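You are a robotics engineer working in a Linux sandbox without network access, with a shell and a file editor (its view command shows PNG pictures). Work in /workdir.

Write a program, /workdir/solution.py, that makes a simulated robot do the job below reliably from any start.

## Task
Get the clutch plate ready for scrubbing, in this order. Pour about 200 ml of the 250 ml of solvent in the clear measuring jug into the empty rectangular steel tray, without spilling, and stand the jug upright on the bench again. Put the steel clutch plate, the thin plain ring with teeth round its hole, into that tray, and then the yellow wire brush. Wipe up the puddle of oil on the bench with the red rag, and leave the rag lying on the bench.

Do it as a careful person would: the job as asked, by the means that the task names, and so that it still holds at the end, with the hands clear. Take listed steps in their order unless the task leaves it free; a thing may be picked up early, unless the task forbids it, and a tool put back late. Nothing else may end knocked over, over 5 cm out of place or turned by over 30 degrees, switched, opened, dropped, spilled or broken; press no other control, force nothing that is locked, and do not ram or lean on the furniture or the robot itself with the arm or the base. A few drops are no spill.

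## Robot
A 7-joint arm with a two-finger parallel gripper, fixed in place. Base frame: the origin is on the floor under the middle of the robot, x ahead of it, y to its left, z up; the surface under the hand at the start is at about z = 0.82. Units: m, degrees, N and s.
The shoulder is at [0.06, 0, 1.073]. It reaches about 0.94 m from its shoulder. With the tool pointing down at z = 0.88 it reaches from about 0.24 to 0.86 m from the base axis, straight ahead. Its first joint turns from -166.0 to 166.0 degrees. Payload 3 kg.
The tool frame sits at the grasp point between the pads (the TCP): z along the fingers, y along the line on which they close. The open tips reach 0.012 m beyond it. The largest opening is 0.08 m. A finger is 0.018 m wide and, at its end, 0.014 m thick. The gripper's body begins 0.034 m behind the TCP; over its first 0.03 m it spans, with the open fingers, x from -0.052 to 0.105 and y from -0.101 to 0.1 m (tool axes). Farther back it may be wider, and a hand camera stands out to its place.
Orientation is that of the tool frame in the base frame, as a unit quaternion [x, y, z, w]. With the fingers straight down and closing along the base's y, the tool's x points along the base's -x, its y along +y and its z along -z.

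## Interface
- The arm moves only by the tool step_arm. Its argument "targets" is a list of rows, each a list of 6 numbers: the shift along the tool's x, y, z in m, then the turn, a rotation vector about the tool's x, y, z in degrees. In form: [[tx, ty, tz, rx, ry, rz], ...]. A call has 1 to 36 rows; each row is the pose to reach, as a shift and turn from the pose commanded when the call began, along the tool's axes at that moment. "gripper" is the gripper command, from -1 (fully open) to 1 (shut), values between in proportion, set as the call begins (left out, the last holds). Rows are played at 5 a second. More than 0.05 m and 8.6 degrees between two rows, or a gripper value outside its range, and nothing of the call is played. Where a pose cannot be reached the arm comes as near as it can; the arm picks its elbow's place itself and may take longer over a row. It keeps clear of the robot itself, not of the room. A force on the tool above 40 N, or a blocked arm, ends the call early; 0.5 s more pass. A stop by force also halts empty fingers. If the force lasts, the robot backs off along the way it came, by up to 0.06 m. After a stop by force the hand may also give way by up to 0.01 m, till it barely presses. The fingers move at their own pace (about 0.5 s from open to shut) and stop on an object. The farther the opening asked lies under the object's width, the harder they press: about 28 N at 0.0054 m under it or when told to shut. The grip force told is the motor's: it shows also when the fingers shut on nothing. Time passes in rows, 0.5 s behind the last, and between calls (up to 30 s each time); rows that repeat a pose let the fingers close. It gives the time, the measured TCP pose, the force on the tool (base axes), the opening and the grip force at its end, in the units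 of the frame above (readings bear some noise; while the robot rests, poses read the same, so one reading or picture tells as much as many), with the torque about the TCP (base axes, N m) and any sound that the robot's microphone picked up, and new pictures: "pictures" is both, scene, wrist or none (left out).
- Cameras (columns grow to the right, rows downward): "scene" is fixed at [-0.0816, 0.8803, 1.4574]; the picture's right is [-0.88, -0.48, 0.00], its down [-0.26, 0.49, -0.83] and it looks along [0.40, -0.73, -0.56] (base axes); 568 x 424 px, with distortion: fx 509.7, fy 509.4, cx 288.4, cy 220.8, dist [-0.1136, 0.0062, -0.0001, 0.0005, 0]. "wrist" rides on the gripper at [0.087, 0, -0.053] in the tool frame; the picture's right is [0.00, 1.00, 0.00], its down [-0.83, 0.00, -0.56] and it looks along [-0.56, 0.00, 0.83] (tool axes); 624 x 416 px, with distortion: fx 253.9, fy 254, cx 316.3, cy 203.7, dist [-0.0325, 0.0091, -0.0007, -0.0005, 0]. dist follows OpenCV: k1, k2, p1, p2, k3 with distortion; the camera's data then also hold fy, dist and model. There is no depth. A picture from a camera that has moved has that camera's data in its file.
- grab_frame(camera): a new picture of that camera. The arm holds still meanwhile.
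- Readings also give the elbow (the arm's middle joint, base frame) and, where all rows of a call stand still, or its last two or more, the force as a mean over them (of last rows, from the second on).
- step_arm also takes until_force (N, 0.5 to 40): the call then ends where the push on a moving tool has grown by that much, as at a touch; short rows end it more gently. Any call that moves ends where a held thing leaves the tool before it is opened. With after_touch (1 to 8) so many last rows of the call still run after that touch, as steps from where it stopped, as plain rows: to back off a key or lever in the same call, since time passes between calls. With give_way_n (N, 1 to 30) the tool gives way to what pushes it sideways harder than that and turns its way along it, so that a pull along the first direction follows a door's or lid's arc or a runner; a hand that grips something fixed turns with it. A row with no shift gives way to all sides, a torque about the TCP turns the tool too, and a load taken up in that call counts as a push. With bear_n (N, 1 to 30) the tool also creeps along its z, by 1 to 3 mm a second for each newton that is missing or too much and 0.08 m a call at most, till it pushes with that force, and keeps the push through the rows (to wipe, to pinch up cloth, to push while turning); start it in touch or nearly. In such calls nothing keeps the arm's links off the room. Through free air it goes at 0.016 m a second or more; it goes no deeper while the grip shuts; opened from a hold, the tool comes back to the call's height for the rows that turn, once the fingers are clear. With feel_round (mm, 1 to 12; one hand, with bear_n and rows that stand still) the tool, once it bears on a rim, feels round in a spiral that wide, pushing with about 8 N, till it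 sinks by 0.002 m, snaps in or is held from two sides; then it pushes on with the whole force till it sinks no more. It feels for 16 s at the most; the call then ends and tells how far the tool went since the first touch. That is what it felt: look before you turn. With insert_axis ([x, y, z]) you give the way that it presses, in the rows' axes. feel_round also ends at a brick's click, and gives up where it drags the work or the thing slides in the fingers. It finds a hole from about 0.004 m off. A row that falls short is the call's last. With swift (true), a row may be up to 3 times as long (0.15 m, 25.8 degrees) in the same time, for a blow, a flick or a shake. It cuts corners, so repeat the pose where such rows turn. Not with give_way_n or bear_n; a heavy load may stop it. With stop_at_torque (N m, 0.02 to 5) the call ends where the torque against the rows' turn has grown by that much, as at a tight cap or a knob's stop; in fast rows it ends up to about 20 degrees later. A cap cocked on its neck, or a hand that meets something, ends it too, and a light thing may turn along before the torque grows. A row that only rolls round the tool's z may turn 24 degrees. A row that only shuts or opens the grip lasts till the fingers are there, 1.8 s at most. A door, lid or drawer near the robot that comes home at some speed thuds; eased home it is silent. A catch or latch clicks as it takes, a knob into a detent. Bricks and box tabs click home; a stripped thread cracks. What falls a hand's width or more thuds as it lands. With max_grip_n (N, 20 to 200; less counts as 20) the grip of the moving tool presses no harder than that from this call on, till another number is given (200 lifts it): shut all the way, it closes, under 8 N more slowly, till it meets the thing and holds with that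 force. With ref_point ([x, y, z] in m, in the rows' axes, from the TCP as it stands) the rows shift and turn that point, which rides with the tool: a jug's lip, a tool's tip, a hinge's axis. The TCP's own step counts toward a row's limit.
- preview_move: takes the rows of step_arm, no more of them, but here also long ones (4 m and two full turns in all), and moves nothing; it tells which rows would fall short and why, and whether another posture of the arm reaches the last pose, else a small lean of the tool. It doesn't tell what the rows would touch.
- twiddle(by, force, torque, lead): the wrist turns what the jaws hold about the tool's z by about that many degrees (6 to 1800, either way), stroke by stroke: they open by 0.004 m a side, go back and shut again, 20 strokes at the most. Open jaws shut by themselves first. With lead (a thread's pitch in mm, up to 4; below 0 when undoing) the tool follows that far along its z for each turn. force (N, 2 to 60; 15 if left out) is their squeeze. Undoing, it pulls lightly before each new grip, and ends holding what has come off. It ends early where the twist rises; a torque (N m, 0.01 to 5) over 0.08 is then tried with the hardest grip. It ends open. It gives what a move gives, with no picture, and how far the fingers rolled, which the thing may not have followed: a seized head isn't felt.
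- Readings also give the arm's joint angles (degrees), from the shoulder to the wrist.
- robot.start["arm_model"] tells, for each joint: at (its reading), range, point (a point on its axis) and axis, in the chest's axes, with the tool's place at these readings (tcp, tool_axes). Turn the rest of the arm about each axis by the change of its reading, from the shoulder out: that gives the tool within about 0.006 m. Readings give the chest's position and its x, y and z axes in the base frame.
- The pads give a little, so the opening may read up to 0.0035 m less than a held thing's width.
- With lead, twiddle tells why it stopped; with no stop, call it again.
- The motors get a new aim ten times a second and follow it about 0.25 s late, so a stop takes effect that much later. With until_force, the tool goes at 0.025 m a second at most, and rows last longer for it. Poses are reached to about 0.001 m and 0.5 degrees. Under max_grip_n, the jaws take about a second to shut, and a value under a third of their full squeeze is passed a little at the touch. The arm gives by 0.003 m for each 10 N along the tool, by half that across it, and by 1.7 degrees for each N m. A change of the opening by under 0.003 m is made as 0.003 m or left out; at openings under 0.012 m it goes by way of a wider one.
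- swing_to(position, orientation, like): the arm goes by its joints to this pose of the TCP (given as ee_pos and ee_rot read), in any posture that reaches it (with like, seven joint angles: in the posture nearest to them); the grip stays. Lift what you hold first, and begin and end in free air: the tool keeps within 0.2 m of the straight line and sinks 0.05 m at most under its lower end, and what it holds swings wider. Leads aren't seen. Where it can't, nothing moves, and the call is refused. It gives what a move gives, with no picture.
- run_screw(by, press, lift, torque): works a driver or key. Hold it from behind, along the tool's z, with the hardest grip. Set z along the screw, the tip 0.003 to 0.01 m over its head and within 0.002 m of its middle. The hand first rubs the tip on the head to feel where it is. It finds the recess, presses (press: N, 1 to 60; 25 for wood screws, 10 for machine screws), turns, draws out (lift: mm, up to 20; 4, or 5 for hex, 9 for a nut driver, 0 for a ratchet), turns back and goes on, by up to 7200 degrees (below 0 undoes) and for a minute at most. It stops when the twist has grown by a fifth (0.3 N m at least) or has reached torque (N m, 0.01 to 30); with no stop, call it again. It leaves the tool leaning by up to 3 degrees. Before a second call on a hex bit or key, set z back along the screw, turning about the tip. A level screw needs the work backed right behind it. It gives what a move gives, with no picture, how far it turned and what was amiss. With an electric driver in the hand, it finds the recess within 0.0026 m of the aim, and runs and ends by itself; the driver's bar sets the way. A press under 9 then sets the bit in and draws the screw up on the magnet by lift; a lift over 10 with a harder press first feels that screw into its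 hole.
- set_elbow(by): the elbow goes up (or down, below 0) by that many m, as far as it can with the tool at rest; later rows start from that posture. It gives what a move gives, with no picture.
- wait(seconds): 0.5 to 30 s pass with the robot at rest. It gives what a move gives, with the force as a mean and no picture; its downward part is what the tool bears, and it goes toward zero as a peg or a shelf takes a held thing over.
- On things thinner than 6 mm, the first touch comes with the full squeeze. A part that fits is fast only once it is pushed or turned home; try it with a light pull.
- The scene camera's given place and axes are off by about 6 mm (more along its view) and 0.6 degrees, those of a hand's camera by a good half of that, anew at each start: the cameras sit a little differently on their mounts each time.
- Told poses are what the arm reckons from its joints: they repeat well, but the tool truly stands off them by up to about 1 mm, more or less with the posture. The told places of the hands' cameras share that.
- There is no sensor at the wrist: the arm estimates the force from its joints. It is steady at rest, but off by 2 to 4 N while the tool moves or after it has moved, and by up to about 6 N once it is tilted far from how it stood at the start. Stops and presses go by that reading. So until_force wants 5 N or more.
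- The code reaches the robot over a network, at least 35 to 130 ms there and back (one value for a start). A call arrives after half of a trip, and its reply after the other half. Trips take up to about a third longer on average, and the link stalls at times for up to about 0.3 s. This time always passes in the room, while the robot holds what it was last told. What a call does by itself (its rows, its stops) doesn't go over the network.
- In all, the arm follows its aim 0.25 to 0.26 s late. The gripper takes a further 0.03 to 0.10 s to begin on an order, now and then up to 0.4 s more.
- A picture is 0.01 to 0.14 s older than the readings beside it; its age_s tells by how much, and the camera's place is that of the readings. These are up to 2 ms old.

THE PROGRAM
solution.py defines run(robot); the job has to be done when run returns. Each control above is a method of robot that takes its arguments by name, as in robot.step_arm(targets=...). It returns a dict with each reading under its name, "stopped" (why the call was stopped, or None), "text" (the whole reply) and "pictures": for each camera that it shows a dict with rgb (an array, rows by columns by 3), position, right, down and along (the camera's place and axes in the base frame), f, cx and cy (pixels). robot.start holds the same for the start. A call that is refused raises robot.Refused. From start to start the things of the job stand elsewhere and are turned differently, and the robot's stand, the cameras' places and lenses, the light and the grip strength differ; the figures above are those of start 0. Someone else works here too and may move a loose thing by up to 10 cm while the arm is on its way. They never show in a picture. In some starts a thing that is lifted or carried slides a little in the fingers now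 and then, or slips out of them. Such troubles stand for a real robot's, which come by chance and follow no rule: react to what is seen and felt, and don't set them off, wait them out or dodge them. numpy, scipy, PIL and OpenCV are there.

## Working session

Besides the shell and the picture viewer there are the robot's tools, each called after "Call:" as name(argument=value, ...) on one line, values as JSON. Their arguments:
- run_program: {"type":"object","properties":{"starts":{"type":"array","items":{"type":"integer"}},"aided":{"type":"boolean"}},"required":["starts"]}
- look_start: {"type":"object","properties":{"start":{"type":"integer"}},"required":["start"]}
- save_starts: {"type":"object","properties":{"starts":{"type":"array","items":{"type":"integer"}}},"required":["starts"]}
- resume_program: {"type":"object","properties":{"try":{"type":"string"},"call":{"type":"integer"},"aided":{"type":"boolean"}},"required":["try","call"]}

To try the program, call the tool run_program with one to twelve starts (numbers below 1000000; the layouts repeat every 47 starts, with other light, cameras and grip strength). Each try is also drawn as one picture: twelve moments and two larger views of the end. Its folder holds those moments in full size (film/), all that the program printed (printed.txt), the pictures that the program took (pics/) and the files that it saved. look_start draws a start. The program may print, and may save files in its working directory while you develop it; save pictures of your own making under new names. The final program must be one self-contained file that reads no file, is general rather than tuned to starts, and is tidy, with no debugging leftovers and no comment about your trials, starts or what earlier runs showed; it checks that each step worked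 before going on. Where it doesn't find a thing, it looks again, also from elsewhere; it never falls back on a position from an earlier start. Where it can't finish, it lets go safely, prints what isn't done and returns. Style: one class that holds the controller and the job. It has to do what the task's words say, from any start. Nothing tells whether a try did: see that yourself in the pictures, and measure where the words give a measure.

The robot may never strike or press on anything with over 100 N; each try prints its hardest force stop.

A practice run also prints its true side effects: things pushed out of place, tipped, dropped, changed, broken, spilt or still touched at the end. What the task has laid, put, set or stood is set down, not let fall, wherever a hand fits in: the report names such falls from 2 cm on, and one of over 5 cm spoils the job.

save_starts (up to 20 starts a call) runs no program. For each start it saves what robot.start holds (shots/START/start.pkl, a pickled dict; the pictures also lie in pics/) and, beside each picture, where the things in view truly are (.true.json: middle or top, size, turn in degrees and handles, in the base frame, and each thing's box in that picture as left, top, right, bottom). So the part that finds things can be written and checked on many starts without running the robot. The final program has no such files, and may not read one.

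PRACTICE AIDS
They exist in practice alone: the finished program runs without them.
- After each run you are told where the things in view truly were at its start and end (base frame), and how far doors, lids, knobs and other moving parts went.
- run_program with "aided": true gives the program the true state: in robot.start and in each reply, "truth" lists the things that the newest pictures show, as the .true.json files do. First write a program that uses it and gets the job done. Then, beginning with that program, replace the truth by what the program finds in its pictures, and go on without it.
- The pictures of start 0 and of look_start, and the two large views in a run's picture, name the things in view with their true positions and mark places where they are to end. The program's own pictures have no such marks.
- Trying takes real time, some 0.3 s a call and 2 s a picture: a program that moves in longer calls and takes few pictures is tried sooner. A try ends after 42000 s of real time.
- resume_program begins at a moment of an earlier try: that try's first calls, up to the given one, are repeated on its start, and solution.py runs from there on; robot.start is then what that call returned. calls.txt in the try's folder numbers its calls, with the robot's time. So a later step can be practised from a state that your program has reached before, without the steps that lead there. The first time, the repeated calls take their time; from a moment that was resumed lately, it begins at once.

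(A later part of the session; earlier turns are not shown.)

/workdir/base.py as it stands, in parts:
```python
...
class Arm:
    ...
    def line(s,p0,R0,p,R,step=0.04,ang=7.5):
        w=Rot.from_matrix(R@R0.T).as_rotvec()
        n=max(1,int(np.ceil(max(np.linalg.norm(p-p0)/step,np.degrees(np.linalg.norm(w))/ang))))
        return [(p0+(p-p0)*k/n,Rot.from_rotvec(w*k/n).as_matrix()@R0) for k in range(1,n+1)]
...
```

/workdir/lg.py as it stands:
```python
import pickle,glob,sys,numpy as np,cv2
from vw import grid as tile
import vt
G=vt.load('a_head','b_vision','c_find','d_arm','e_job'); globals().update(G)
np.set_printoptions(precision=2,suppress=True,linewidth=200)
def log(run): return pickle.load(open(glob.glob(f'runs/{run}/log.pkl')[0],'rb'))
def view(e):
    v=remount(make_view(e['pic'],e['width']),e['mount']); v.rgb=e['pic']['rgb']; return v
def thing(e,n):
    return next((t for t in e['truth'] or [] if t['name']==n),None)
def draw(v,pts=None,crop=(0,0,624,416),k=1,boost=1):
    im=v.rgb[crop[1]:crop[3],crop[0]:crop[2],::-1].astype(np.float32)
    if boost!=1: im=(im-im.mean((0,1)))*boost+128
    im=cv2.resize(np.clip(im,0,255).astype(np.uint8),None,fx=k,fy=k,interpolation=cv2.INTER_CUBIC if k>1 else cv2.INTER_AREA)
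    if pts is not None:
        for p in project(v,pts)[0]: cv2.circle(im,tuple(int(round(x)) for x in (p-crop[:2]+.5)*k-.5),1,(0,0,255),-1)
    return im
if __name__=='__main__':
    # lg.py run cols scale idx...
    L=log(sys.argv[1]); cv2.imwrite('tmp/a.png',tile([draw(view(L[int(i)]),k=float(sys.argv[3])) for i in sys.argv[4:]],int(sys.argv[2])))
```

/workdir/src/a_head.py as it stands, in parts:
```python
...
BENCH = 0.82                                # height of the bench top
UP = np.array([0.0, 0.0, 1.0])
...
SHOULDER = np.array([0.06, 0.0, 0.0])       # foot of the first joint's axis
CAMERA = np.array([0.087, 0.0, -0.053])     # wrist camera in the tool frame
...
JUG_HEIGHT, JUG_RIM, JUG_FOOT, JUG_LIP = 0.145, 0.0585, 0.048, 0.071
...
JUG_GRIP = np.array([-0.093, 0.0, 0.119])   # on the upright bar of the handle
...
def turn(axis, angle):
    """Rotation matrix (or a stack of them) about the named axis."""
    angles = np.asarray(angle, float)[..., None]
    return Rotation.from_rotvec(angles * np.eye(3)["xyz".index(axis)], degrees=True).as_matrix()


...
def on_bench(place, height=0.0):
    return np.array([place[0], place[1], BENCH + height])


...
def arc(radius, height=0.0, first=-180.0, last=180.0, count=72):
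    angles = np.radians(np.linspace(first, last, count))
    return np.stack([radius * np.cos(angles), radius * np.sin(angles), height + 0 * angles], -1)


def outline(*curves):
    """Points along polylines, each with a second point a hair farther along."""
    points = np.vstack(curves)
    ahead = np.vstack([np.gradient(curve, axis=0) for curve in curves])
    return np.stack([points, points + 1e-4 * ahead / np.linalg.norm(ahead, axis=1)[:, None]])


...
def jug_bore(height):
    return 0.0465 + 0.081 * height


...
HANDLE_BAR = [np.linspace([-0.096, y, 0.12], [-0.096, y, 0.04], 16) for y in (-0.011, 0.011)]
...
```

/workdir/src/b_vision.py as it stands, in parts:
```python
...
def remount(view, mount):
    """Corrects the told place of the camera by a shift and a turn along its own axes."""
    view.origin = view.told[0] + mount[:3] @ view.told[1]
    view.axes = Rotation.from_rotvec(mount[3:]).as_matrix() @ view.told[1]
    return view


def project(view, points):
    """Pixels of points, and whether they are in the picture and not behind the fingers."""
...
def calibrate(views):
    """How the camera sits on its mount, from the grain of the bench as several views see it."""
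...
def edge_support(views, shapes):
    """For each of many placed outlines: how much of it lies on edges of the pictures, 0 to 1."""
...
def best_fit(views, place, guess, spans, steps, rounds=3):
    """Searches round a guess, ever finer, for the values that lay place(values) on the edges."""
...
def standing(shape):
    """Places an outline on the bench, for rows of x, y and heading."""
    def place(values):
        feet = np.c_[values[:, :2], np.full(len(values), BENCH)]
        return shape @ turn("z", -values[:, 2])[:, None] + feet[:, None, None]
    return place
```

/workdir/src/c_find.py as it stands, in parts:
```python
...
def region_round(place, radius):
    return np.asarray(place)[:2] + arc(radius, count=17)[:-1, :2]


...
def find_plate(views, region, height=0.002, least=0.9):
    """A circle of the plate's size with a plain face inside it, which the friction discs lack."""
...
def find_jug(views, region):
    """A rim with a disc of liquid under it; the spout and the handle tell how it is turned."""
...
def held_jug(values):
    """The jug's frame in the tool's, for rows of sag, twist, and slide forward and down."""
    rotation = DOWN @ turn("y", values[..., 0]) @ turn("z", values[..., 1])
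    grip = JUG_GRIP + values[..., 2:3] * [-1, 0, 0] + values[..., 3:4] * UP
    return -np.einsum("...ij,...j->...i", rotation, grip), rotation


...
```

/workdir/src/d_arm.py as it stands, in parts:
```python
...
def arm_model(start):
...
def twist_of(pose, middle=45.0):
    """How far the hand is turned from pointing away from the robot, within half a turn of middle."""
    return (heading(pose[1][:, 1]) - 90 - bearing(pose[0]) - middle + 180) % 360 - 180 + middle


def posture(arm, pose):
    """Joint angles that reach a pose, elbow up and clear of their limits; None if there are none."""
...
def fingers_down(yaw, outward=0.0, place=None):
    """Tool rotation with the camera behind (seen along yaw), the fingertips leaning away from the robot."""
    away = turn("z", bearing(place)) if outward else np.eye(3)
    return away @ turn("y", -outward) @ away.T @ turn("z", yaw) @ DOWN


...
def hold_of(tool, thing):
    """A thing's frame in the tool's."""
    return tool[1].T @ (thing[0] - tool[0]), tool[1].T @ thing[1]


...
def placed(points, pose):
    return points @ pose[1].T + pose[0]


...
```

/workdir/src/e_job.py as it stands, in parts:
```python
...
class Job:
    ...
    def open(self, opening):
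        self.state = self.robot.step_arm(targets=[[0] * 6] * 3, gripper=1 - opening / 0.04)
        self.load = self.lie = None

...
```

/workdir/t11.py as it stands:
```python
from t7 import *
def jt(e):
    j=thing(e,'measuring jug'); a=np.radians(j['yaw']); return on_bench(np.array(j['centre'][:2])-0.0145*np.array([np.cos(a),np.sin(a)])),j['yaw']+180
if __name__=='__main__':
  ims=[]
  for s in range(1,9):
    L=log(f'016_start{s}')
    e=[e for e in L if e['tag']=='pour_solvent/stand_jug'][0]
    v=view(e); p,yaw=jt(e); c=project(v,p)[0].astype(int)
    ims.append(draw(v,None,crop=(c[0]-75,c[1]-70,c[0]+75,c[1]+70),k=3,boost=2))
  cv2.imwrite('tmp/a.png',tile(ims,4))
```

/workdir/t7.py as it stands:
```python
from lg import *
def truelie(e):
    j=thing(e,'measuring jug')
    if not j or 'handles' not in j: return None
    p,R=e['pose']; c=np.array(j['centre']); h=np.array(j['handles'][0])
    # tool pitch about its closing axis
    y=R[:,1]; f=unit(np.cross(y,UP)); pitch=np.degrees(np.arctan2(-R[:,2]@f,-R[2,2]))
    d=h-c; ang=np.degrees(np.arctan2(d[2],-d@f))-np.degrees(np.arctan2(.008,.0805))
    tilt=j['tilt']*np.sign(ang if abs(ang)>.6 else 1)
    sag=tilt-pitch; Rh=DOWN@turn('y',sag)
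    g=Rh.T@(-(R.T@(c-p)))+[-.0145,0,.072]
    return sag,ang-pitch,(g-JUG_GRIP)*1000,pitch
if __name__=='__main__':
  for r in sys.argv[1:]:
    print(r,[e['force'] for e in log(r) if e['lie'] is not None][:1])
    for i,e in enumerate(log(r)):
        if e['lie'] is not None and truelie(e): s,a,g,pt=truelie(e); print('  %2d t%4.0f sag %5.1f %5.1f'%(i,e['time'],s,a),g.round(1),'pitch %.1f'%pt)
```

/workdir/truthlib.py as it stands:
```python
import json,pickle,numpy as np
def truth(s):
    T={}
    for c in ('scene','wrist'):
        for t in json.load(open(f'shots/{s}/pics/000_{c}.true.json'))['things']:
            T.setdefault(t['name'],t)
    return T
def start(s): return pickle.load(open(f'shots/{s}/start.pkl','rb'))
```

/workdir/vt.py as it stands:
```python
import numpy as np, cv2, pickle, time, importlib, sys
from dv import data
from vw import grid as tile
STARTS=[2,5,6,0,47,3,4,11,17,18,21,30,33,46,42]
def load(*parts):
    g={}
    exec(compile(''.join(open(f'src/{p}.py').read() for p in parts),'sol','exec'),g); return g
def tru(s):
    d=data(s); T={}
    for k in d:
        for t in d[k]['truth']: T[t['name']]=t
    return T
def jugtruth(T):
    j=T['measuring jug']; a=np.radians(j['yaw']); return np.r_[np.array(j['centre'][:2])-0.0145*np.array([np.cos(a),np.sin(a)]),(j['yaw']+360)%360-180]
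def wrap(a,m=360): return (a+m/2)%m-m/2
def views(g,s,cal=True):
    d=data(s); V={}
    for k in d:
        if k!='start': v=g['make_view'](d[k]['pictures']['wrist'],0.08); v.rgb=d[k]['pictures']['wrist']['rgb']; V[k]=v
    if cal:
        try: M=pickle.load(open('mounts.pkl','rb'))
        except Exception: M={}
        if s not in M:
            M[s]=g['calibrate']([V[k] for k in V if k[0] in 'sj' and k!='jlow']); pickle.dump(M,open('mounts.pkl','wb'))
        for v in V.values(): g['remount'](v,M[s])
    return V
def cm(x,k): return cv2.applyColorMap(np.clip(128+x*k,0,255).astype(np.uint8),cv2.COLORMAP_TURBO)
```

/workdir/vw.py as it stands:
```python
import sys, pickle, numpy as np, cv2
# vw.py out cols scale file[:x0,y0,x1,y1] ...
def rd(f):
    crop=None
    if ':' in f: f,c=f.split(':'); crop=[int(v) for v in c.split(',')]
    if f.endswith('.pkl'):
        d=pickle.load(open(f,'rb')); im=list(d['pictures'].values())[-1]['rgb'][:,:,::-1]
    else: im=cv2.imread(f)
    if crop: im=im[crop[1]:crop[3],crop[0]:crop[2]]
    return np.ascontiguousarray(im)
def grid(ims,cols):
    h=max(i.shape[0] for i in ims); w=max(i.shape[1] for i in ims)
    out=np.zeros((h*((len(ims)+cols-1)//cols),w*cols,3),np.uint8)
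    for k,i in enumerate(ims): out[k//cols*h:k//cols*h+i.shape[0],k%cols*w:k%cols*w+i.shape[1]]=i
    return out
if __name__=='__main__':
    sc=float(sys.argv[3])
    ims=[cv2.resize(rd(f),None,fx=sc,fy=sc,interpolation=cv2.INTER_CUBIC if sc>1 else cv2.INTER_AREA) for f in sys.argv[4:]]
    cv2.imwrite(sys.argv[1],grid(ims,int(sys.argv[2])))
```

View /workdir/tmp/a.png

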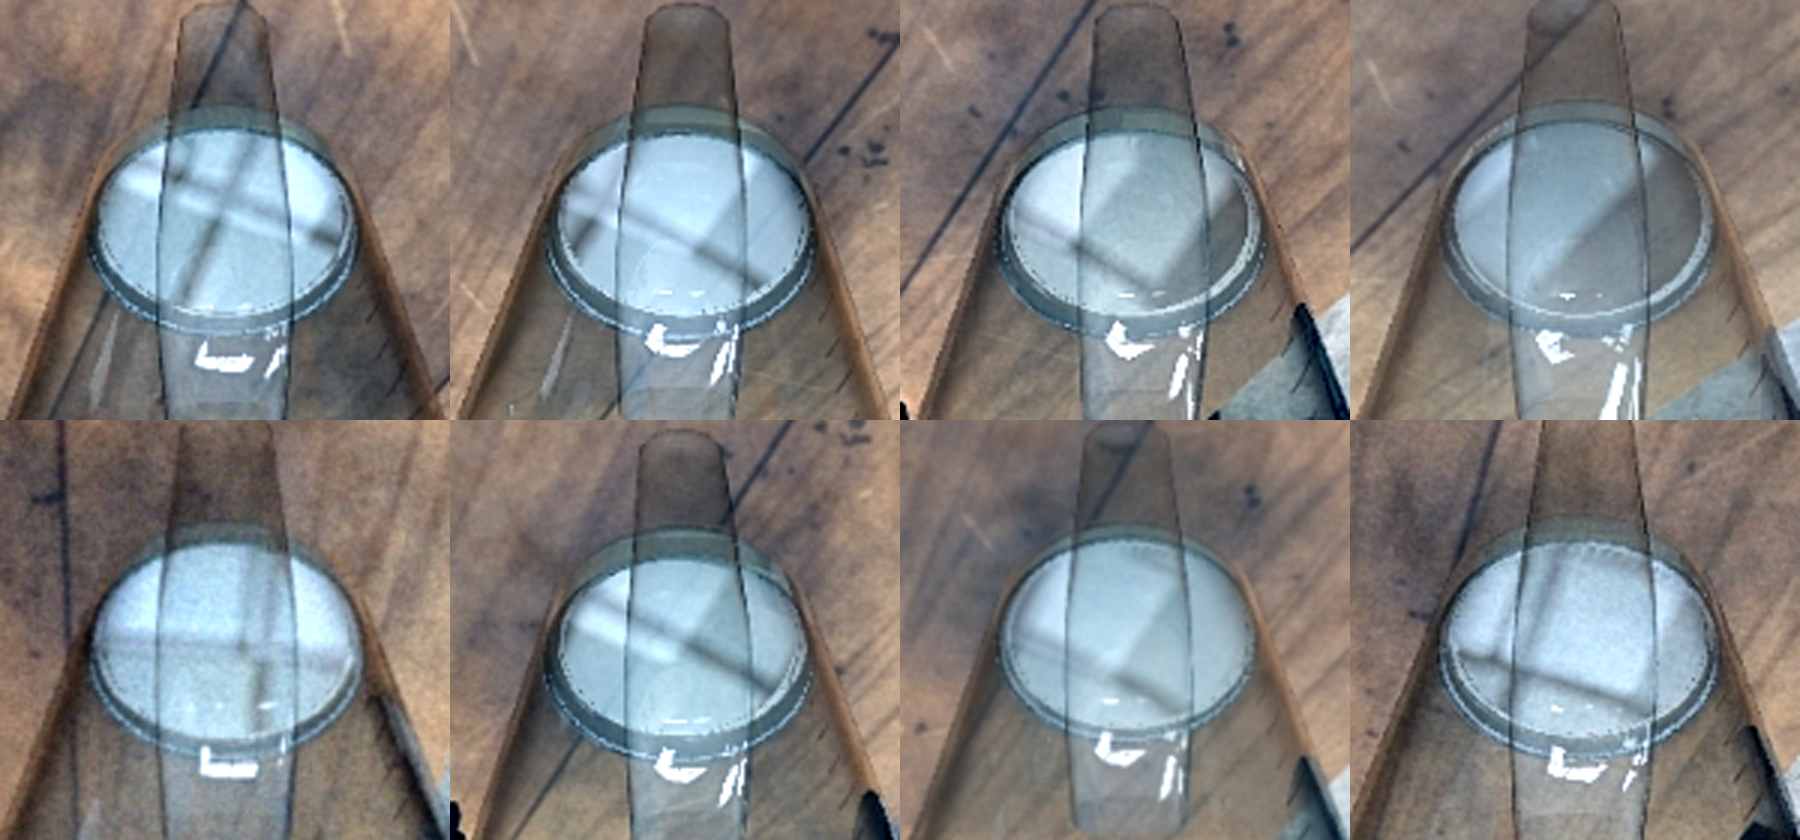

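```bash
cd /workdir && cat > t12.py <<'E'
from t11 import *
known={1:82,2:'109/117',3:97,4:72,5:'?',6:'109/117',7:44,8:'~90'}
def fit_level(v,p,yaw,lo,hi):
    foot=outline(arc(JUG_FOOT,0.001,115,245,30))
    ring=outline(arc(1.0,0,-60,60,20),arc(1.0,0,120,240,20))
    def place(values):
        h=values[:,3,None,None,None]
        shapes=np.concatenate([np.broadcast_to(foot,(len(values),*foot.shape)),ring*jug_bore(h)+h*UP],2)
        return shapes@turn('z',-values[:,2])[:,None]+np.c_[values[:,:2],np.full(len(values),BENCH)][:,None,None]
    return best_fit([v],place,[*p[:2],yaw,(lo+hi)/2],[.003,.003,0,(hi-lo)/2],[.001,.001,1,.001])
for s in range(1,9):
    L=log(f'016_start{s}'); out=[]
    for tag in ('pour_solvent/take_jug','pour_solvent/take_jug/check_lie/check_lie','pour_solvent/stand_jug','take_jug','take_jug/check_lie/check_lie'):
        es=[e for e in L if e['tag']==tag]
        for e in es[:1 if 'lie' in tag else 2]:
            v=view(e); p,yaw=jt(e)
            f,sup=fit_level(v,p,yaw,.005,.045)
            out.append('%.1f(%.2f)'%(f[3]*1000,sup))
        out.append('|')
    print(s,known[s],*out)
E
python3 t12.py
```

```text
1 82 36.7(0.66) 37.1(0.62) | 36.9(0.56) | 15.2(0.64) | 10.7(0.68) 16.2(0.63) | 15.4(0.62) |
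2 109/117 37.8(0.70) 37.0(0.68) | 35.9(0.69) | 19.0(0.70) | 18.6(0.75) 19.6(0.73) | 19.1(0.71) |
3 97 38.8(0.67) 36.9(0.66) | 36.4(0.64) | 18.9(0.64) | 16.3(0.70) 18.2(0.67) | 17.3(0.66) |
4 72 37.4(0.63) 37.2(0.65) | 37.3(0.63) | 14.7(0.65) | 13.3(0.69) 15.3(0.69) | 13.9(0.69) |
5 ? 37.4(0.58) 36.3(0.50) | 36.7(0.53) | 16.1(0.57) | 11.7(0.62) 10.8(0.61) | |
6 109/117 38.0(0.65) 37.8(0.63) | 3.7(0.65) | 21.1(0.67) | 19.7(0.71) 20.7(0.67) | 18.2(0.67) |
7 44 37.6(0.68) 37.7(0.64) | 36.3(0.66) | 10.3(0.71) | 7.3(0.80) 10.4(0.73) | 10.8(0.70) |
8 ~90 39.2(0.56) 37.6(0.55) | 36.3(0.56) | 17.3(0.58) | 10.7(0.65) 17.6(0.62) | 17.3(0.62) |
```

```bash
cd /workdir && cat > t13.py <<'E'
from t11 import *
tip = arc(0.011, 0, 90, 270, 24)[:, [2, 1, 0]] + [-0.096, 0, 0.039]
SH = outline(tip, arc(JUG_FOOT, 0.001, 105, 255, 48), *[side[6::2] for side in HANDLE_BAR])
def slipped(hold,values):
    sag=turn('y',values[...,0]); rot=sag@hold[1]@turn('z',values[...,1])
    grip=-hold[0]@hold[1]+values[...,2:3]*[-1,0,0]+values[...,3:4]*UP
    return -np.einsum('...ij,...j->...i',rot,grip),rot
def fit(v,tool,hold,guess,spans,steps=(.5,1,.002,.002),rounds=3):
    def place(values):
        o,R=slipped(hold,values)
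        return (SH@np.swapaxes(R,1,2)[:,None]+o[:,None,None])@tool[1].T+tool[0]
    return best_fit([v],place,guess,spans,steps,rounds)
E=[]
for s in range(1,9):
    L=log(f'016_start{s}'); es=[e for e in L if e['tag'].startswith('pour_solvent') and 'check_lie' in e['tag']]
    e=es[0]; v=view(e); j=e['jug']
    f,sup=best_fit([v],standing(SH),[*j.place[:2],j.yaw],[.006,.006,10],[.001,.001,1])
    hold=hold_of(e['pose'],(on_bench(f),turn('z',f[2]))); p,yaw=jt(e)
    print(s,'grip err',((f[:2]-p[:2])@turn('z',yaw)[:2,:2]*1000).round(1),round((f[2]-yaw+180)%360-180,1),'sup %.2f'%sup)
    out=[]
    for e in es[1:]:
        v=view(e); t=thing(e,'measuring jug')['tilt']; r=[]
        for spans in ([25,2,0,0],[25,2,0,.008]):
            g,su=fit(v,e['pose'],hold,[15,0,0,0],spans)
            R=e['pose'][1]@slipped(hold,g)[1]; tilt=np.degrees(np.arccos(R[2,2])); r.append((tilt-t,su,g[3]*1000))
        out.append('%d:%+.1f(%.2f)/%+.1f(%.2f,%.0f)'%(t,*r[0][:2],*r[1])); E.append([r[0][0],r[1][0]])
    print('   ',*out)
print(np.mean(E,0),np.std(E,0))
E
python3 t13.py
```

```text
1 grip err [ 2.2 -0.3] 0.1 sup 0.53
    14:-0.9(0.51)/-1.4(0.52,2) 39:+0.4(0.70)/-1.2(0.71,4) 50:+1.6(0.69)/+3.7(0.70,-6) 64:+1.3(0.69)/+3.5(0.71,-5) 70:+1.0(0.66)/+3.3(0.69,-6) 74:+1.0(0.66)/+2.8(0.69,-4) 3:+0.2(0.61)/-0.3(0.61,-1)
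2 grip err [ 3.3 -0.9] -0.8 sup 0.76
    1:-0.4(0.73)/+1.1(0.73,-4) 52:+0.8(0.77)/+1.9(0.78,-1) 56:+1.9(0.75)/+2.4(0.76,-1) 61:+2.5(0.78)/+2.4(0.78,0) 68:+1.8(0.82)/+2.4(0.82,-1) 71:+2.7(0.78)/+3.9(0.79,-3) 1:-0.1(0.62)/+0.6(0.63,2)
3 grip err [1.4 0.3] -0.6 sup 0.63
    0:+0.6(0.61)/+1.5(0.61,-2) 37:+2.0(0.75)/+3.5(0.77,-5) 46:+1.7(0.71)/+0.0(0.72,5) 63:+1.7(0.68)/+3.0(0.69,-4) 68:+1.2(0.68)/+2.5(0.70,-4) 72:+2.2(0.68)/+2.0(0.68,1) 3:-0.3(0.62)/-1.4(0.64,-3)
4 grip err [ 4.7 -1.3] -1.2 sup 0.69
    4:-2.6(0.62)/-1.0(0.63,-4) 37:+1.5(0.61)/+0.6(0.65,9) 47:+3.0(0.63)/+1.0(0.64,6) 64:+3.5(0.60)/+2.3(0.62,3) 69:+3.8(0.59)/+3.2(0.60,2) 75:+3.0(0.58)/+0.7(0.62,8) 2:+3.0(0.54)/+3.1(0.55,4)
5 grip err [ 1.4 -0.6] -0.6 sup 0.50
    11:-0.6(0.54)/+0.1(0.54,-2) 37:-0.4(0.54)/+2.3(0.55,-4) 48:+0.0(0.52)/+1.1(0.54,-2) 64:+0.3(0.50)/+2.0(0.50,-5) 70:+0.7(0.50)/+2.8(0.52,-5) 74:+1.1(0.52)/+2.9(0.53,-6) 2:+1.0(0.49)/-0.5(0.49,-4)
6 grip err [3.5 0.2] 0.6 sup 0.70
    2:+0.0(0.70)/+0.5(0.70,-2) 37:+2.1(0.61)/+3.0(0.62,-3) 47:+2.5(0.63)/+2.7(0.63,-1) 61:+1.8(0.68)/+1.8(0.68,0) 68:+2.7(0.68)/+3.3(0.69,-2) 71:+1.9(0.65)/+2.3(0.66,-1) 2:-1.2(0.61)/-0.7(0.62,2)
7 grip err [3.7 0.9] -0.3 sup 0.73
    0:+0.5(0.70)/+0.2(0.71,2) 38:+2.6(0.81)/+2.6(0.81,0) 47:+2.7(0.75)/+2.5(0.76,1) 67:+2.9(0.73)/+3.2(0.74,-1) 73:+2.3(0.71)/+1.0(0.71,5) 77:+3.0(0.69)/+4.5(0.71,-5) 4:-1.0(0.59)/+1.6(0.60,10)
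8 grip err [3.4 2.5] 0.3 sup 0.59
    15:-0.8(0.58)/+0.8(0.60,-4) 38:+2.2(0.73)/+1.4(0.73,2) 47:+2.6(0.71)/+3.6(0.73,-2) 63:+2.9(0.71)/+3.3(0.72,-1) 69:+2.6(0.70)/+3.2(0.71,-1) 73:+2.6(0.71)/+2.2(0.71,2) 2:+0.1(0.57)/+0.2(0.57,0)
[1.34 1.78] [1.39 1.48]
```

```bash
cd /workdir && cat > t14.py <<'E'
from t11 import *
from scipy.signal import find_peaks
tip = outline(arc(0.011, 0, 120, 240, 16)[:, [2, 1, 0]] + [-0.096, 0, 0.039])
foot = outline(arc(JUG_FOOT, 0.001, 125, 235, 40))
for s in range(1,9):
    L=log(f'016_start{s}'); es=[e for e in L if e['tag'].startswith('pour_solvent') and 'check_lie' in e['tag']]
    e=es[0]; p,yaw=jt(e); hold=hold_of(e['pose'],(p,turn('z',yaw)))
    out=[[],[]]
    for e in es:
        v=view(e); t=thing(e,'measuring jug')['tilt']; s0=truelie(e)[0]+np.degrees(np.arcsin(es[0]['pose'][1][2,0]))*0
        base=truelie(es[0])[0] if s!=4 else 6
        d=np.arange(-6,6.01,.1); R=turn('y',s0-base+d)
        for k,sh in enumerate((tip,foot)):
            P=(sh@np.swapaxes(R@hold[1],1,2)[:,None]+(R@hold[0])[:,None,None])@e['pose'][1].T+e['pose'][0]
            sc=edge_support([v],P); pk=sorted(find_peaks(sc,prominence=.05)[0],key=lambda i:-sc[i])[:2]
            out[k].append('%2d:'%t+','.join('%+.1f(%d)'%(d[i],sc[i]*100) for i in pk))
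    print(s,'tip ',*out[0]); print('  foot',*out[1])
E
python3 t14.py
```

```text
1 tip   0:-1.4(43),-4.9(23) 14:-2.3(46) 39:-1.2(74) 50:-0.8(69) 64:-0.6(66) 70:-1.0(61) 74:-0.9(66),+2.8(18)  3:-1.9(49)
  foot  0:-0.7(54),+4.5(11) 14:-0.9(45),-4.2(38) 39:+0.6(64) 50:+0.8(67) 64:+1.0(71) 70:+0.5(67) 74:+0.5(66)  3:-0.8(65)
2 tip   0:-2.0(72)  1:-2.7(70),+1.2(28) 52:-0.9(85),+4.2(30) 56:-0.7(83) 61:-0.1(84) 68:-0.6(90) 71:-0.1(88)  1:-2.0(48)
  foot  0:-1.0(81)  1:-1.2(76) 52:+0.7(77) 56:+0.9(75) 61:+1.3(80) 68:+0.9(78) 71:+1.4(80)  1:-0.7(73)
3 tip   0:-1.0(54),-4.2(22)  0:-0.3(51),-3.9(22) 37:+0.6(83),-4.9(28) 46:+0.2(77) 63:+0.3(69),-4.5(25) 68:-0.5(73) 72:+1.2(62)  3:-0.8(48),-4.1(26)
  foot  0:-0.5(64)  0:+0.3(62) 37:+1.3(76) 46:+1.0(70) 63:+1.3(70) 68:+1.1(69) 72:+1.8(68)  3:-0.0(70),-4.9(63)
4 tip   2:-1.1(60),-4.9(19)  4: 37:-0.5(55),+1.6(54) 47:+0.9(61) 64:+1.4(44) 69:+1.9(46) 75:+2.2(61)  2:+0.1(39)
  foot  2:+0.3(74)  4:-4.2(69) 37:+1.5(76) 47:+1.9(73) 64:+2.1(67) 69:+2.2(72) 75:+1.3(62)  2:-0.2(57),-3.7(50)
5 tip   0:-1.0(40),-4.4(28) 11:-2.1(43) 37:-1.5(48) 48:-2.7(49) 64:-1.6(52) 70:-1.0(55) 74:-1.0(58)  2:-2.5(31),+1.2(8)
  foot  0:-0.4(51),+5.1(14) 11:-1.0(56) 37:+0.7(52),-2.9(48) 48:-0.0(57) 64:+0.3(50) 70:+0.6(49) 74:+0.8(46)  2:-1.2(57),-5.4(47)
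6 tip   0:-2.3(65),+5.1(11)  2:-2.5(69) 37:-0.1(57) 47:-0.2(60),+4.5(11) 61:-0.8(63) 68:-0.4(64) 71:-0.6(55)  2:-1.2(41)
  foot  0:-1.0(77)  2:-0.9(73) 37:-1.8(62) 47:+1.1(58) 61:+0.6(65) 68:+1.0(56),-5.0(32) 71:+1.1(59),+4.8(29)  2:-0.0(69)
7 tip   0:-2.7(65),+2.7(18)  0:-2.1(69) 38:+0.1(78) 47:-0.2(82) 67:+0.4(73),+3.8(64) 73:-0.8(78),+3.5(65) 77:-0.5(76)  4:-1.2(49),+4.7(20)
  foot  0:-1.3(79)  0:-0.4(74) 38:+1.2(86) 47:+1.3(74) 67:+1.6(74),-3.2(25) 73:+1.0(70) 77:+1.7(73)  4:-3.4(68),-0.3(64)
8 tip   0:-2.3(50) 15:-3.0(40),+0.1(40) 38:-0.4(81),+5.3(35) 47:+0.4(80),+4.9(28) 63:+0.6(83),-5.2(23) 69:+0.2(78),+4.2(25) 73:+0.4(79)  2:-2.4(33),+2.4(16)
  foot  0:-1.2(61) 15:-1.5(55) 38:+0.7(77) 47:+1.6(73) 63:+2.0(67) 69:+1.6(69) 73:+1.5(66)  2:-1.1(57)
```

```bash
cd /workdir && cat > t15.py <<'E'
from t11 import *
ims=[]
for s,idx,crop in ((7,(11,12,14,17,18),(270,160,370,240)),(8,(12,13,15,17,18),(270,135,370,215))):
    L=log(f'016_start{s}')
    for i in idx:
        im=draw(view(L[i]),None,crop=crop,k=4,boost=2)
        for y in range(0,320,40): cv2.line(im,(0,y),(130,y),(0,255,255),1); cv2.line(im,(195,y),(205,y),(0,255,255),1)
        ims.append(im)
cv2.imwrite('tmp/a.png',tile(ims,5))
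E
python3 t15.py
```

```text
(no output)
```

View /workdir/tmp/a.png

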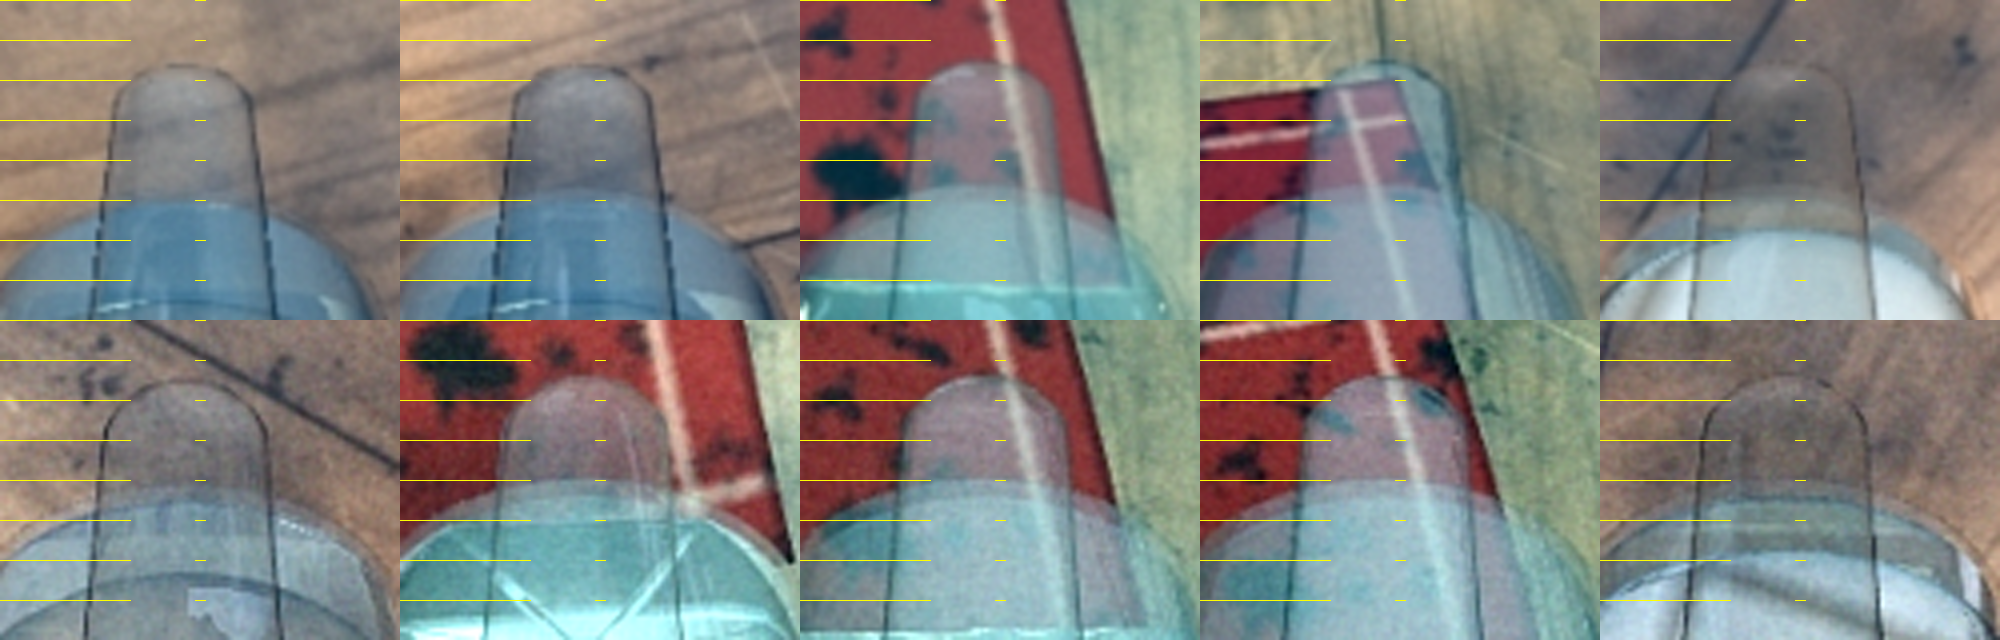

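```bash
cd /workdir && cat > t16.py <<'E'
from t11 import *
for s,idx in ((7,(11,12,13,14,17,18)),(8,(11,12,13,15,17,18))):
    L=log(f'016_start{s}')
    for i in idx:
        e=L[i]; v=view(e); o,R=hold_of(e['pose'],(v.told[0],v.told[1].T))
        P=placed(placed(np.array([[-.096,0,.028],[-.048,0,0]]),held_jug(np.zeros(4))),e['pose'])
        print(s,i,(o*1000).round(2),Rotation.from_matrix(R).as_euler('zxy',degrees=True).round(2),project(v,P)[0].ravel().round(1),v.focal,e['pic'].get('age_s'))
E
python3 t16.py
```

```text
7 11 [ 85.21   0.28 -54.87] [ 90.    -0.01 -34.16] [314.  177.6 314.2 210.3] [253.9 254. ] 0.028
7 12 [ 85.09   0.53 -54.47] [ 90.04  -0.   -34.2 ] [313.6 177.5 314.  210.3] [253.9 254. ] 0.042
7 13 [ 87.63  -1.62 -54.52] [ 89.88   0.03 -34.17] [316.9 180.9 316.5 212.7] [253.9 254. ] 0.032
7 14 [ 87.84  -1.35 -54.31] [ 89.95  -0.02 -34.24] [316.3 181.  316.  212.7] [253.9 254. ] 0.016
7 17 [ 87.98  -1.38 -53.67] [ 89.96   0.05 -34.15] [316.6 182.  316.3 213.6] [253.9 254. ] 0.026
7 18 [ 87.46  -1.24 -54.77] [ 90.01  -0.01 -34.16] [316.2 180.6 315.9 212.4] [253.9 254. ] 0.048
8 11 [ 85.79   1.1  -54.8 ] [ 90.13  -0.08 -34.27] [312.6 179.7 313.7 214.2] [253.9 254. ] 0.021
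8 12 [ 85.58   1.15 -54.49] [ 90.05  -0.02 -34.31] [312.8 179.4 313.9 214. ] [253.9 254. ] 0.039
8 13 [ 88.53   0.42 -54.26] [ 89.97   0.06 -34.13] [314.4 184.5 315.1 217.9] [253.9 254. ] 0.034
8 15 [ 88.42  -0.07 -53.57] [ 90.02  -0.01 -34.16] [314.8 184.8 315.4 218.2] [253.9 254. ] 0.041
8 17 [ 88.39   0.38 -52.91] [ 90.01   0.07 -34.14] [314.5 185.4 315.2 218.7] [253.9 254. ] 0.023
8 18 [ 87.13   0.92 -55.08] [ 90.02  -0.08 -34.07] [313.  182.2 313.9 216.2] [253.9 254. ] 0.045
```

```bash
cd /workdir && cat > t17.py <<'E'
from lg import *
for s in range(1,9):
    L=log(f'016_start{s}'); A=[];B=[];W=[]
    for e in L:
        pic=e['pic']; p,R=e['pose']; d=np.array(pic['position'])-p-R@CAMERA
        A.append(np.c_[np.eye(3),R]);B.append(d)
        C=np.array([pic[k] for k in('right','down','along')]).T
        W.append(Rotation.from_matrix(R.T@C).as_euler('zxy',degrees=True))
    A=np.vstack(A);B=np.concatenate(B)
    x=np.linalg.lstsq(A,B,rcond=None)[0]; x2=np.linalg.lstsq(A[:,3:],B,rcond=None)[0]
    print(s,'base',(x[:3]*1e3).round(1),'tool',(x[3:]*1e3).round(1),'res %.2f'%((A@x-B).std()*1e3),'| tool only',(x2*1e3).round(1),'res %.2f'%((A[:,3:]@x2-B).std()*1e3),'rot',np.mean(W,0).round(2),np.std(W,0).round(2))
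E
python3 t17.py
```

```text
1 base [1.1 0.6 1.2] tool [-0.4  0.1 -0.5] res 0.24 | tool only [-0.6 -0.3 -1.8] res 0.51 rot [ 89.99  -0.01 -34.25] [0.07 0.08 0.05]
2 base [-0.2 -1.2  1.1] tool [-0.6 -0.  -0.2] res 0.17 | tool only [-0.1 -0.6 -1.2] res 0.60 rot [ 89.98  -0.02 -34.26] [0.07 0.06 0.05]
3 base [ 0.9 -0.7  1. ] tool [-0.4  0.1 -0.6] res 0.20 | tool only [-0.  -0.3 -1.5] res 0.70 rot [ 90.01   0.02 -34.2 ] [0.04 0.06 0.05]
4 base [1.5 0.1 1.7] tool [-0.4  0.  -0.2] res 0.19 | tool only [-0.4 -0.4 -1.8] res 0.74 rot [ 90.    -0.02 -34.23] [0.06 0.07 0.04]
5 base [0.3 1.1 1.1] tool [-0.4  0.  -0.5] res 0.22 | tool only [-0.6  0.1 -1.7] res 0.52 rot [ 89.97  -0.04 -34.26] [0.06 0.11 0.05]
6 base [ 0.6 -0.7  1. ] tool [-0.4 -0.  -0.4] res 0.20 | tool only [-0.4 -0.5 -1.4] res 0.56 rot [ 89.94  -0.02 -34.26] [0.06 0.09 0.07]
7 base [1.1 0.9 1.4] tool [-0.4 -0.  -0.4] res 0.20 | tool only [-0.8 -0.2 -1.8] res 0.55 rot [ 89.93  -0.   -34.23] [0.06 0.05 0.06]
8 base [ 0.7 -1.2  1.4] tool [-0.4  0.  -0.4] res 0.21 | tool only [ 0.1 -0.3 -1.7] res 0.86 rot [ 90.     0.05 -34.23] [0.06 0.07 0.08]
```

```bash
cd /workdir && cat > t18.py <<'E'
from t11 import *
import truthlib
M=[]
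for s in range(60):
    st=truthlib.start(s); pic=st['pictures']['wrist']; pose=np.array(st['ee_pos']),Rotation.from_quat(st['ee_rot']).as_matrix()
    o,R=hold_of(pose,(np.array(pic['position']),np.array([pic[k] for k in('right','down','along')]).T)); M.append([*o*1e3,*Rotation.from_matrix(R).as_euler('zxy',degrees=True)])
print(np.mean(M,0),np.std(M,0))
NOM=np.array([.0866,0,-.0534]),Rotation.from_euler('zxy',[90,0,-34.24],degrees=True).as_matrix()
def view2(e):
    v=view(e); p,R=e['pose']; v.told=p+R@NOM[0],(R@NOM[1]).T; return v
if __name__=='__main__':
  R=[[],[]]
  for s in range(1,9):
    L=log(f'016_start{s}')
    for k,f in enumerate((view,view2)):
        V=[f(e) for e in L[:8]]; m=calibrate(V); p,yaw=jt(L[5]); j=find_jug(V[5:8],region_round(p,.1)); out=[*(j.place-p)[:2]]
        for e in L:
            if e['tag']=='put_plate_in_tray/put_in_tray/pick_up':
                t=np.array(thing(e,'steel clutch plate')['centre']); q=find_plate([remount(f(e),m)],region_round(t,.02)); out+=[*(q.place-t)[:2]]; break
        R[k].append(out); print(s,k,(m[:3]*1e3).round(1),np.degrees(m[3:]).round(2),(np.array(out)*1e3).round(1))
  print([np.sqrt((np.array(r)**2).mean(0))*1e3 for r in R])
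E
python3 t18.py
```

```text
[ 86.68   0.01 -54.62  90.01  -0.   -34.22] [0.87 0.84 0.23 0.07 0.06 0.06]
1 0 [1.  1.5 2.1] [ 0.34  0.34 -0.34] [1.8 1.3 1.3 2.3]
1 1 [1.7 1.7 0.6] [ 0.36  0.43 -0.38] [ 0.7  0.3 -0.7  1.3]
2 0 [ 4.  -2.  -7.1] [0.27 0.05 0.19] [-0.3 -0.3  0.3 -0.3]
2 1 [ 4.2 -1.2 -8.9] [0.25 0.1  0.18] [-0.1  0.3  0.3  1. ]
3 0 [-3.   2.1 -3.1] [ 0.16 -0.17 -0.15] [ 1.9 -0.3  1.  -0.7]
3 1 [-2.7  1.6 -3.5] [ 0.18 -0.14 -0.17] [ 0.4  0.  -0.7 -0.3]
4 0 [ 0.6 -2.   3. ] [0.23 0.28 0.08] [1.3 1.  0.7 1. ]
4 1 [-0.4 -0.6  1.2] [0.11 0.16 0.09] [ 0.4  0.9 -0.7  0.3]
5 0 [1.5 3.1 6.2] [ 0.36  0.07 -0.07] [ 1.3  2.7 -0.3  2. ]
5 1 [1.1 3.4 5. ] [ 0.31  0.06 -0.12] [ 1.3  0.9 -0.7  0. ]
6 0 [-5.4 -2.3 -6.4] [ 0.27  0.28 -0.22] [ 1.4  0.   1.  -0.3]
6 1 [-5.4 -1.7 -7.6] [ 0.24  0.25 -0.16] [0.9 0.2 0.  0.7]
7 0 [ 0.5  2.6 -6.5] [ 0.46 -0.27  0.04] [1.8 1.3 1.  2. ]
7 1 [ 0.3  3.3 -7.4] [ 0.36 -0.3   0.08] [ 0.8  0.7 -0.7  0.7]
8 0 [2.3 1.1 7.1] [0.1  0.44 0.43] [ 1.6 -0.6  1.7 -0.7]
8 1 [2.7 1.9 4.8] [0.09 0.46 0.51] [0.  0.3 0.3 0.3]
[array([1.5 , 1.23, 1.01, 1.39]), array([0.71, 0.55, 0.55, 0.71])]
```

```bash
cd /workdir && cat > t13b.py <<'E'
import t18
src=open('t13.py').read()
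src=src.replace("E=[]\n","E=[]\nfrom t18 import view2\n").replace("    e=es[0]; v=view(e)","    m=calibrate([view2(e) for e in L[:8]]); view=lambda e: remount(view2(e),m)\n    e=es[0]; v=view(e)")
exec(src)
E
python3 t13b.py
```

```text
[ 86.68   0.01 -54.62  90.01  -0.   -34.22] [0.87 0.84 0.23 0.07 0.06 0.06]
1 grip err [2.  1.1] 0.0 sup 0.53
    14:-0.8(0.51)/-1.3(0.52,2) 39:+0.1(0.71)/+1.4(0.72,-2) 50:+0.7(0.69)/+3.7(0.71,-7) 64:+0.7(0.68)/+3.3(0.71,-6) 70:+0.7(0.66)/+3.2(0.68,-6) 74:+0.6(0.67)/+2.9(0.71,-6) 3:+0.3(0.61)/-0.2(0.61,-1)
2 grip err [3.1 0.1] -0.9 sup 0.75
    1:-0.2(0.73)/+1.0(0.73,-4) 52:-0.3(0.75)/+2.1(0.79,-4) 56:-0.3(0.74)/+2.9(0.78,-5) 61:+1.3(0.78)/+2.0(0.79,-2) 68:+0.2(0.77)/+2.6(0.82,-5) 71:+1.3(0.79)/+3.5(0.81,-5) 1:+0.1(0.67)/+0.1(0.67,0)
3 grip err [ 1.  -0.8] -0.9 sup 0.63
    0:+0.5(0.60)/+1.5(0.61,-3) 37:+0.7(0.77)/+3.7(0.79,-8) 46:+0.6(0.73)/+2.9(0.75,-6) 63:+0.5(0.68)/+3.1(0.71,-7) 68:+0.2(0.68)/+2.6(0.71,-6) 72:+1.1(0.67)/+3.8(0.69,-8) 3:-0.3(0.62)/-1.4(0.64,-3)
4 grip err [ 3.9 -2.5] -1.1 sup 0.69
    4:-2.3(0.60)/-0.9(0.61,-4) 37:+1.3(0.69)/+4.1(0.73,-7) 47:+1.3(0.73)/+1.5(0.73,-1) 64:+1.7(0.64)/+2.9(0.67,-3) 69:+1.8(0.65)/+3.1(0.69,-4) 75:+1.5(0.66)/+1.0(0.67,2) 2:+3.1(0.59)/+3.0(0.60,-3)
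5 grip err [1.1 0.5] -0.6 sup 0.50
    11:-0.5(0.54)/-0.1(0.54,-1) 37:+0.1(0.54)/+2.3(0.55,-4) 48:+0.6(0.54)/+1.2(0.54,-1) 64:+0.2(0.51)/-0.1(0.51,0) 70:+0.6(0.50)/+2.9(0.52,-6) 74:+0.9(0.51)/+4.1(0.53,-9) 2:+0.1(0.49)/-0.6(0.49,-2)
6 grip err [2.2 0.3] 0.6 sup 0.70
    2:-0.0(0.70)/+0.7(0.70,-2) 37:+0.5(0.61)/+2.5(0.62,-5) 47:+1.3(0.60)/+3.6(0.62,-7) 61:+0.6(0.64)/+1.9(0.66,-4) 68:+1.3(0.65)/+2.1(0.66,-2) 71:+0.7(0.63)/+1.7(0.65,-3) 2:-0.2(0.61)/-0.3(0.61,-1)
7 grip err [2.2 0.5] -0.3 sup 0.73
    0:+0.5(0.70)/+0.2(0.71,2) 38:+1.7(0.81)/+3.2(0.82,-6) 47:+1.5(0.77)/+2.5(0.78,-3) 67:+1.0(0.74)/+3.5(0.76,-8) 73:+0.7(0.71)/+3.6(0.73,-9) 77:+1.7(0.73)/+3.0(0.74,-5) 4:-0.0(0.62)/-1.7(0.63,-6)
8 grip err [2.4 1.6] 0.4 sup 0.59
    15:-0.5(0.58)/+0.7(0.60,-3) 38:+0.4(0.70)/+1.3(0.72,-3) 47:+0.9(0.67)/+3.2(0.72,-6) 63:+1.3(0.68)/+3.5(0.72,-6) 69:+0.8(0.68)/+3.2(0.69,-6) 73:+1.0(0.67)/+2.9(0.71,-5) 2:+1.0(0.56)/+0.5(0.56,-1)
[0.62 1.96] [0.8  1.55]
```

```bash
cd /workdir
cat > t19.py <<'E'
from lg import *
import truthlib, vt
st=truthlib.start(5); arm=arm_model(st); print(arm.low,arm.high)
for r in (.28,.32,.4,.5,.6,.7):
    row=''
    for tw in range(170,285,5):
        p=SHOULDER+turn('z',30)@[r,0,.939]; j=posture(arm,(p,fingers_down(30+tw))); row+=' .' if j is None else (' s' if abs(j[2])>25 else ' o')
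    print(r,row)
out=[]
for s in range(47):
    T=truthlib.truth(s)
    if 'measuring jug' in T:
        x,y,yaw=vt.jugtruth(T); p=placed(JUG_GRIP,(on_bench([x,y]),turn('z',yaw))); tw=twist_of((p,fingers_down(yaw)))
        out.append('%d:%d/%.2f'%(s,tw,np.hypot(*(p-SHOULDER)[:2])))
print(*out)
print(*['%d:%.2f'%(s,np.hypot(*(np.array(truthlib.truth(s)['red rag']['centre'])-SHOULDER)[:2])) for s in range(47) if 'red rag' in truthlib.truth(s)])
print(truthlib.truth(5)['red rag'])
for lean in (0,10,20,30,40,50):
  print(lean,[max([r for r in np.arange(.7,1,.005) if posture(arm,(SHOULDER+[r,0,.836],fingers_down(tw,lean,np.array([1,0,0.])))) is not None],default=0).round(3) for tw in (0,90,180)])
E
python3 t19.py
```

```text
[-164.  -99. -164.    6. -164.  -33. -209.] [164.  99. 164. 174. 164. 179. 119.]
0.28  . . . . . . s s s s s s s s s s s . . . . . .
0.32  o o s s s s s s s s s s s s s s s s s s s o o
0.4  o o o o s s s s s s s s s s s s s s s o o o o
0.5  o o o o o o o o s s s s s . . o o o o o o o o
0.6  o o o s s s s s s s s s s s s s s s s s o o o
0.7  o o s s s s s s s s s s s s s s s s s s s o o
0:104/0.45 1:90/0.47 2:-62/0.44 3:111/0.41 4:-129/0.55 5:129/0.52 6:-77/0.36 7:-61/0.39 8:189/0.47 9:22/0.29 10:172/0.52 11:-114/0.34 12:-87/0.45 13:-50/0.40 14:-36/0.36 15:72/0.44 16:146/0.42 17:-132/0.51 18:-114/0.56 19:-122/0.37 20:-106/0.44 21:-12/0.34 22:202/0.58 23:169/0.48 24:-42/0.36 25:214/0.55 26:-122/0.39 27:-48/0.30 28:-75/0.38 29:187/0.44 30:-86/0.27 31:68/0.34 32:0/0.39 33:-113/0.35 34:-114/0.56 35:161/0.42 36:-110/0.54 37:220/0.51 38:-110/0.54 39:67/0.47 40:-62/0.38 41:-133/0.38 42:133/0.58 43:56/0.37 44:42/0.38 45:186/0.58 46:-18/0.56
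0:0.76 1:0.83 2:0.78 3:0.76 4:0.73 5:0.97 6:0.80 7:0.80 8:0.80 9:0.79 10:0.80 11:0.80 12:0.76 13:0.76 14:0.76 15:0.76 16:0.80 17:0.80 18:0.78 19:0.73 20:0.77 21:0.80 22:0.80 23:0.76 24:0.80 25:0.73 26:0.75 27:0.73 28:0.76 29:0.79 30:0.76 31:0.77 32:0.73 33:0.73 34:0.78 35:0.73 36:0.80 37:0.76 38:0.80 39:0.80 40:0.90 41:0.76 42:0.74 43:0.76 44:0.73 45:0.80 46:0.90
{'name': 'red rag', 'centre': [1.018, 0.142, 0.823], 'corners': [[0.99, 0.302, 0.821], [0.854, 0.122, 0.821], [1.045, -0.022, 0.821], [1.175, 0.157, 0.821]], 'top_z': 0.839, 'own_corners': [[1.045, -0.022, 0.821], [1.175, 0.157, 0.821], [0.99, 0.302, 0.821], [0.854, 0.122, 0.821]], 'lies_open': 0.99, 'box': [87, 194, 181, 257]}
0 [np.float64(0.805), np.float64(0.805), np.float64(0.8)]
10 [np.float64(0.835), np.float64(0.835), np.float64(0.835)]
20 [np.float64(0.865), np.float64(0.865), np.float64(0.865)]
30 [np.float64(0.89), np.float64(0.89), np.float64(0.885)]
40 [np.float64(0.905), np.float64(0.905), np.float64(0.9)]
50 [np.float64(0.91), np.float64(0.91), np.float64(0.91)]
```

```bash
cd /workdir && python3 lg.py 016_start5 3 1 $(grep "wipe_oil" runs/016_start5/events.txt | grep look | awk '{print $3}' | head -6); grep -A12 "wipe_oil/survey" runs/016_start5/events.txt | tail -12 | cut -c1-160
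```

```text
  234 look 31 wipe_oil/locate/inspect
  242 look 32 take_jug
  248 look 33 take_jug/measure_jug/inspect
  251 look 34 take_jug/measure_jug/inspect
  256 look 35 take_jug/measure_jug/inspect
  265 look 36 take_jug
  270 look 37 take_jug/measure_jug/inspect
  274 look 38 take_jug/measure_jug/inspect
  279 look 39 take_jug/measure_jug/inspect
  288 look 40 take_jug
  293 look 41 take_jug/measure_jug/inspect
  296 look 42 take_jug/measure_jug/inspect
```

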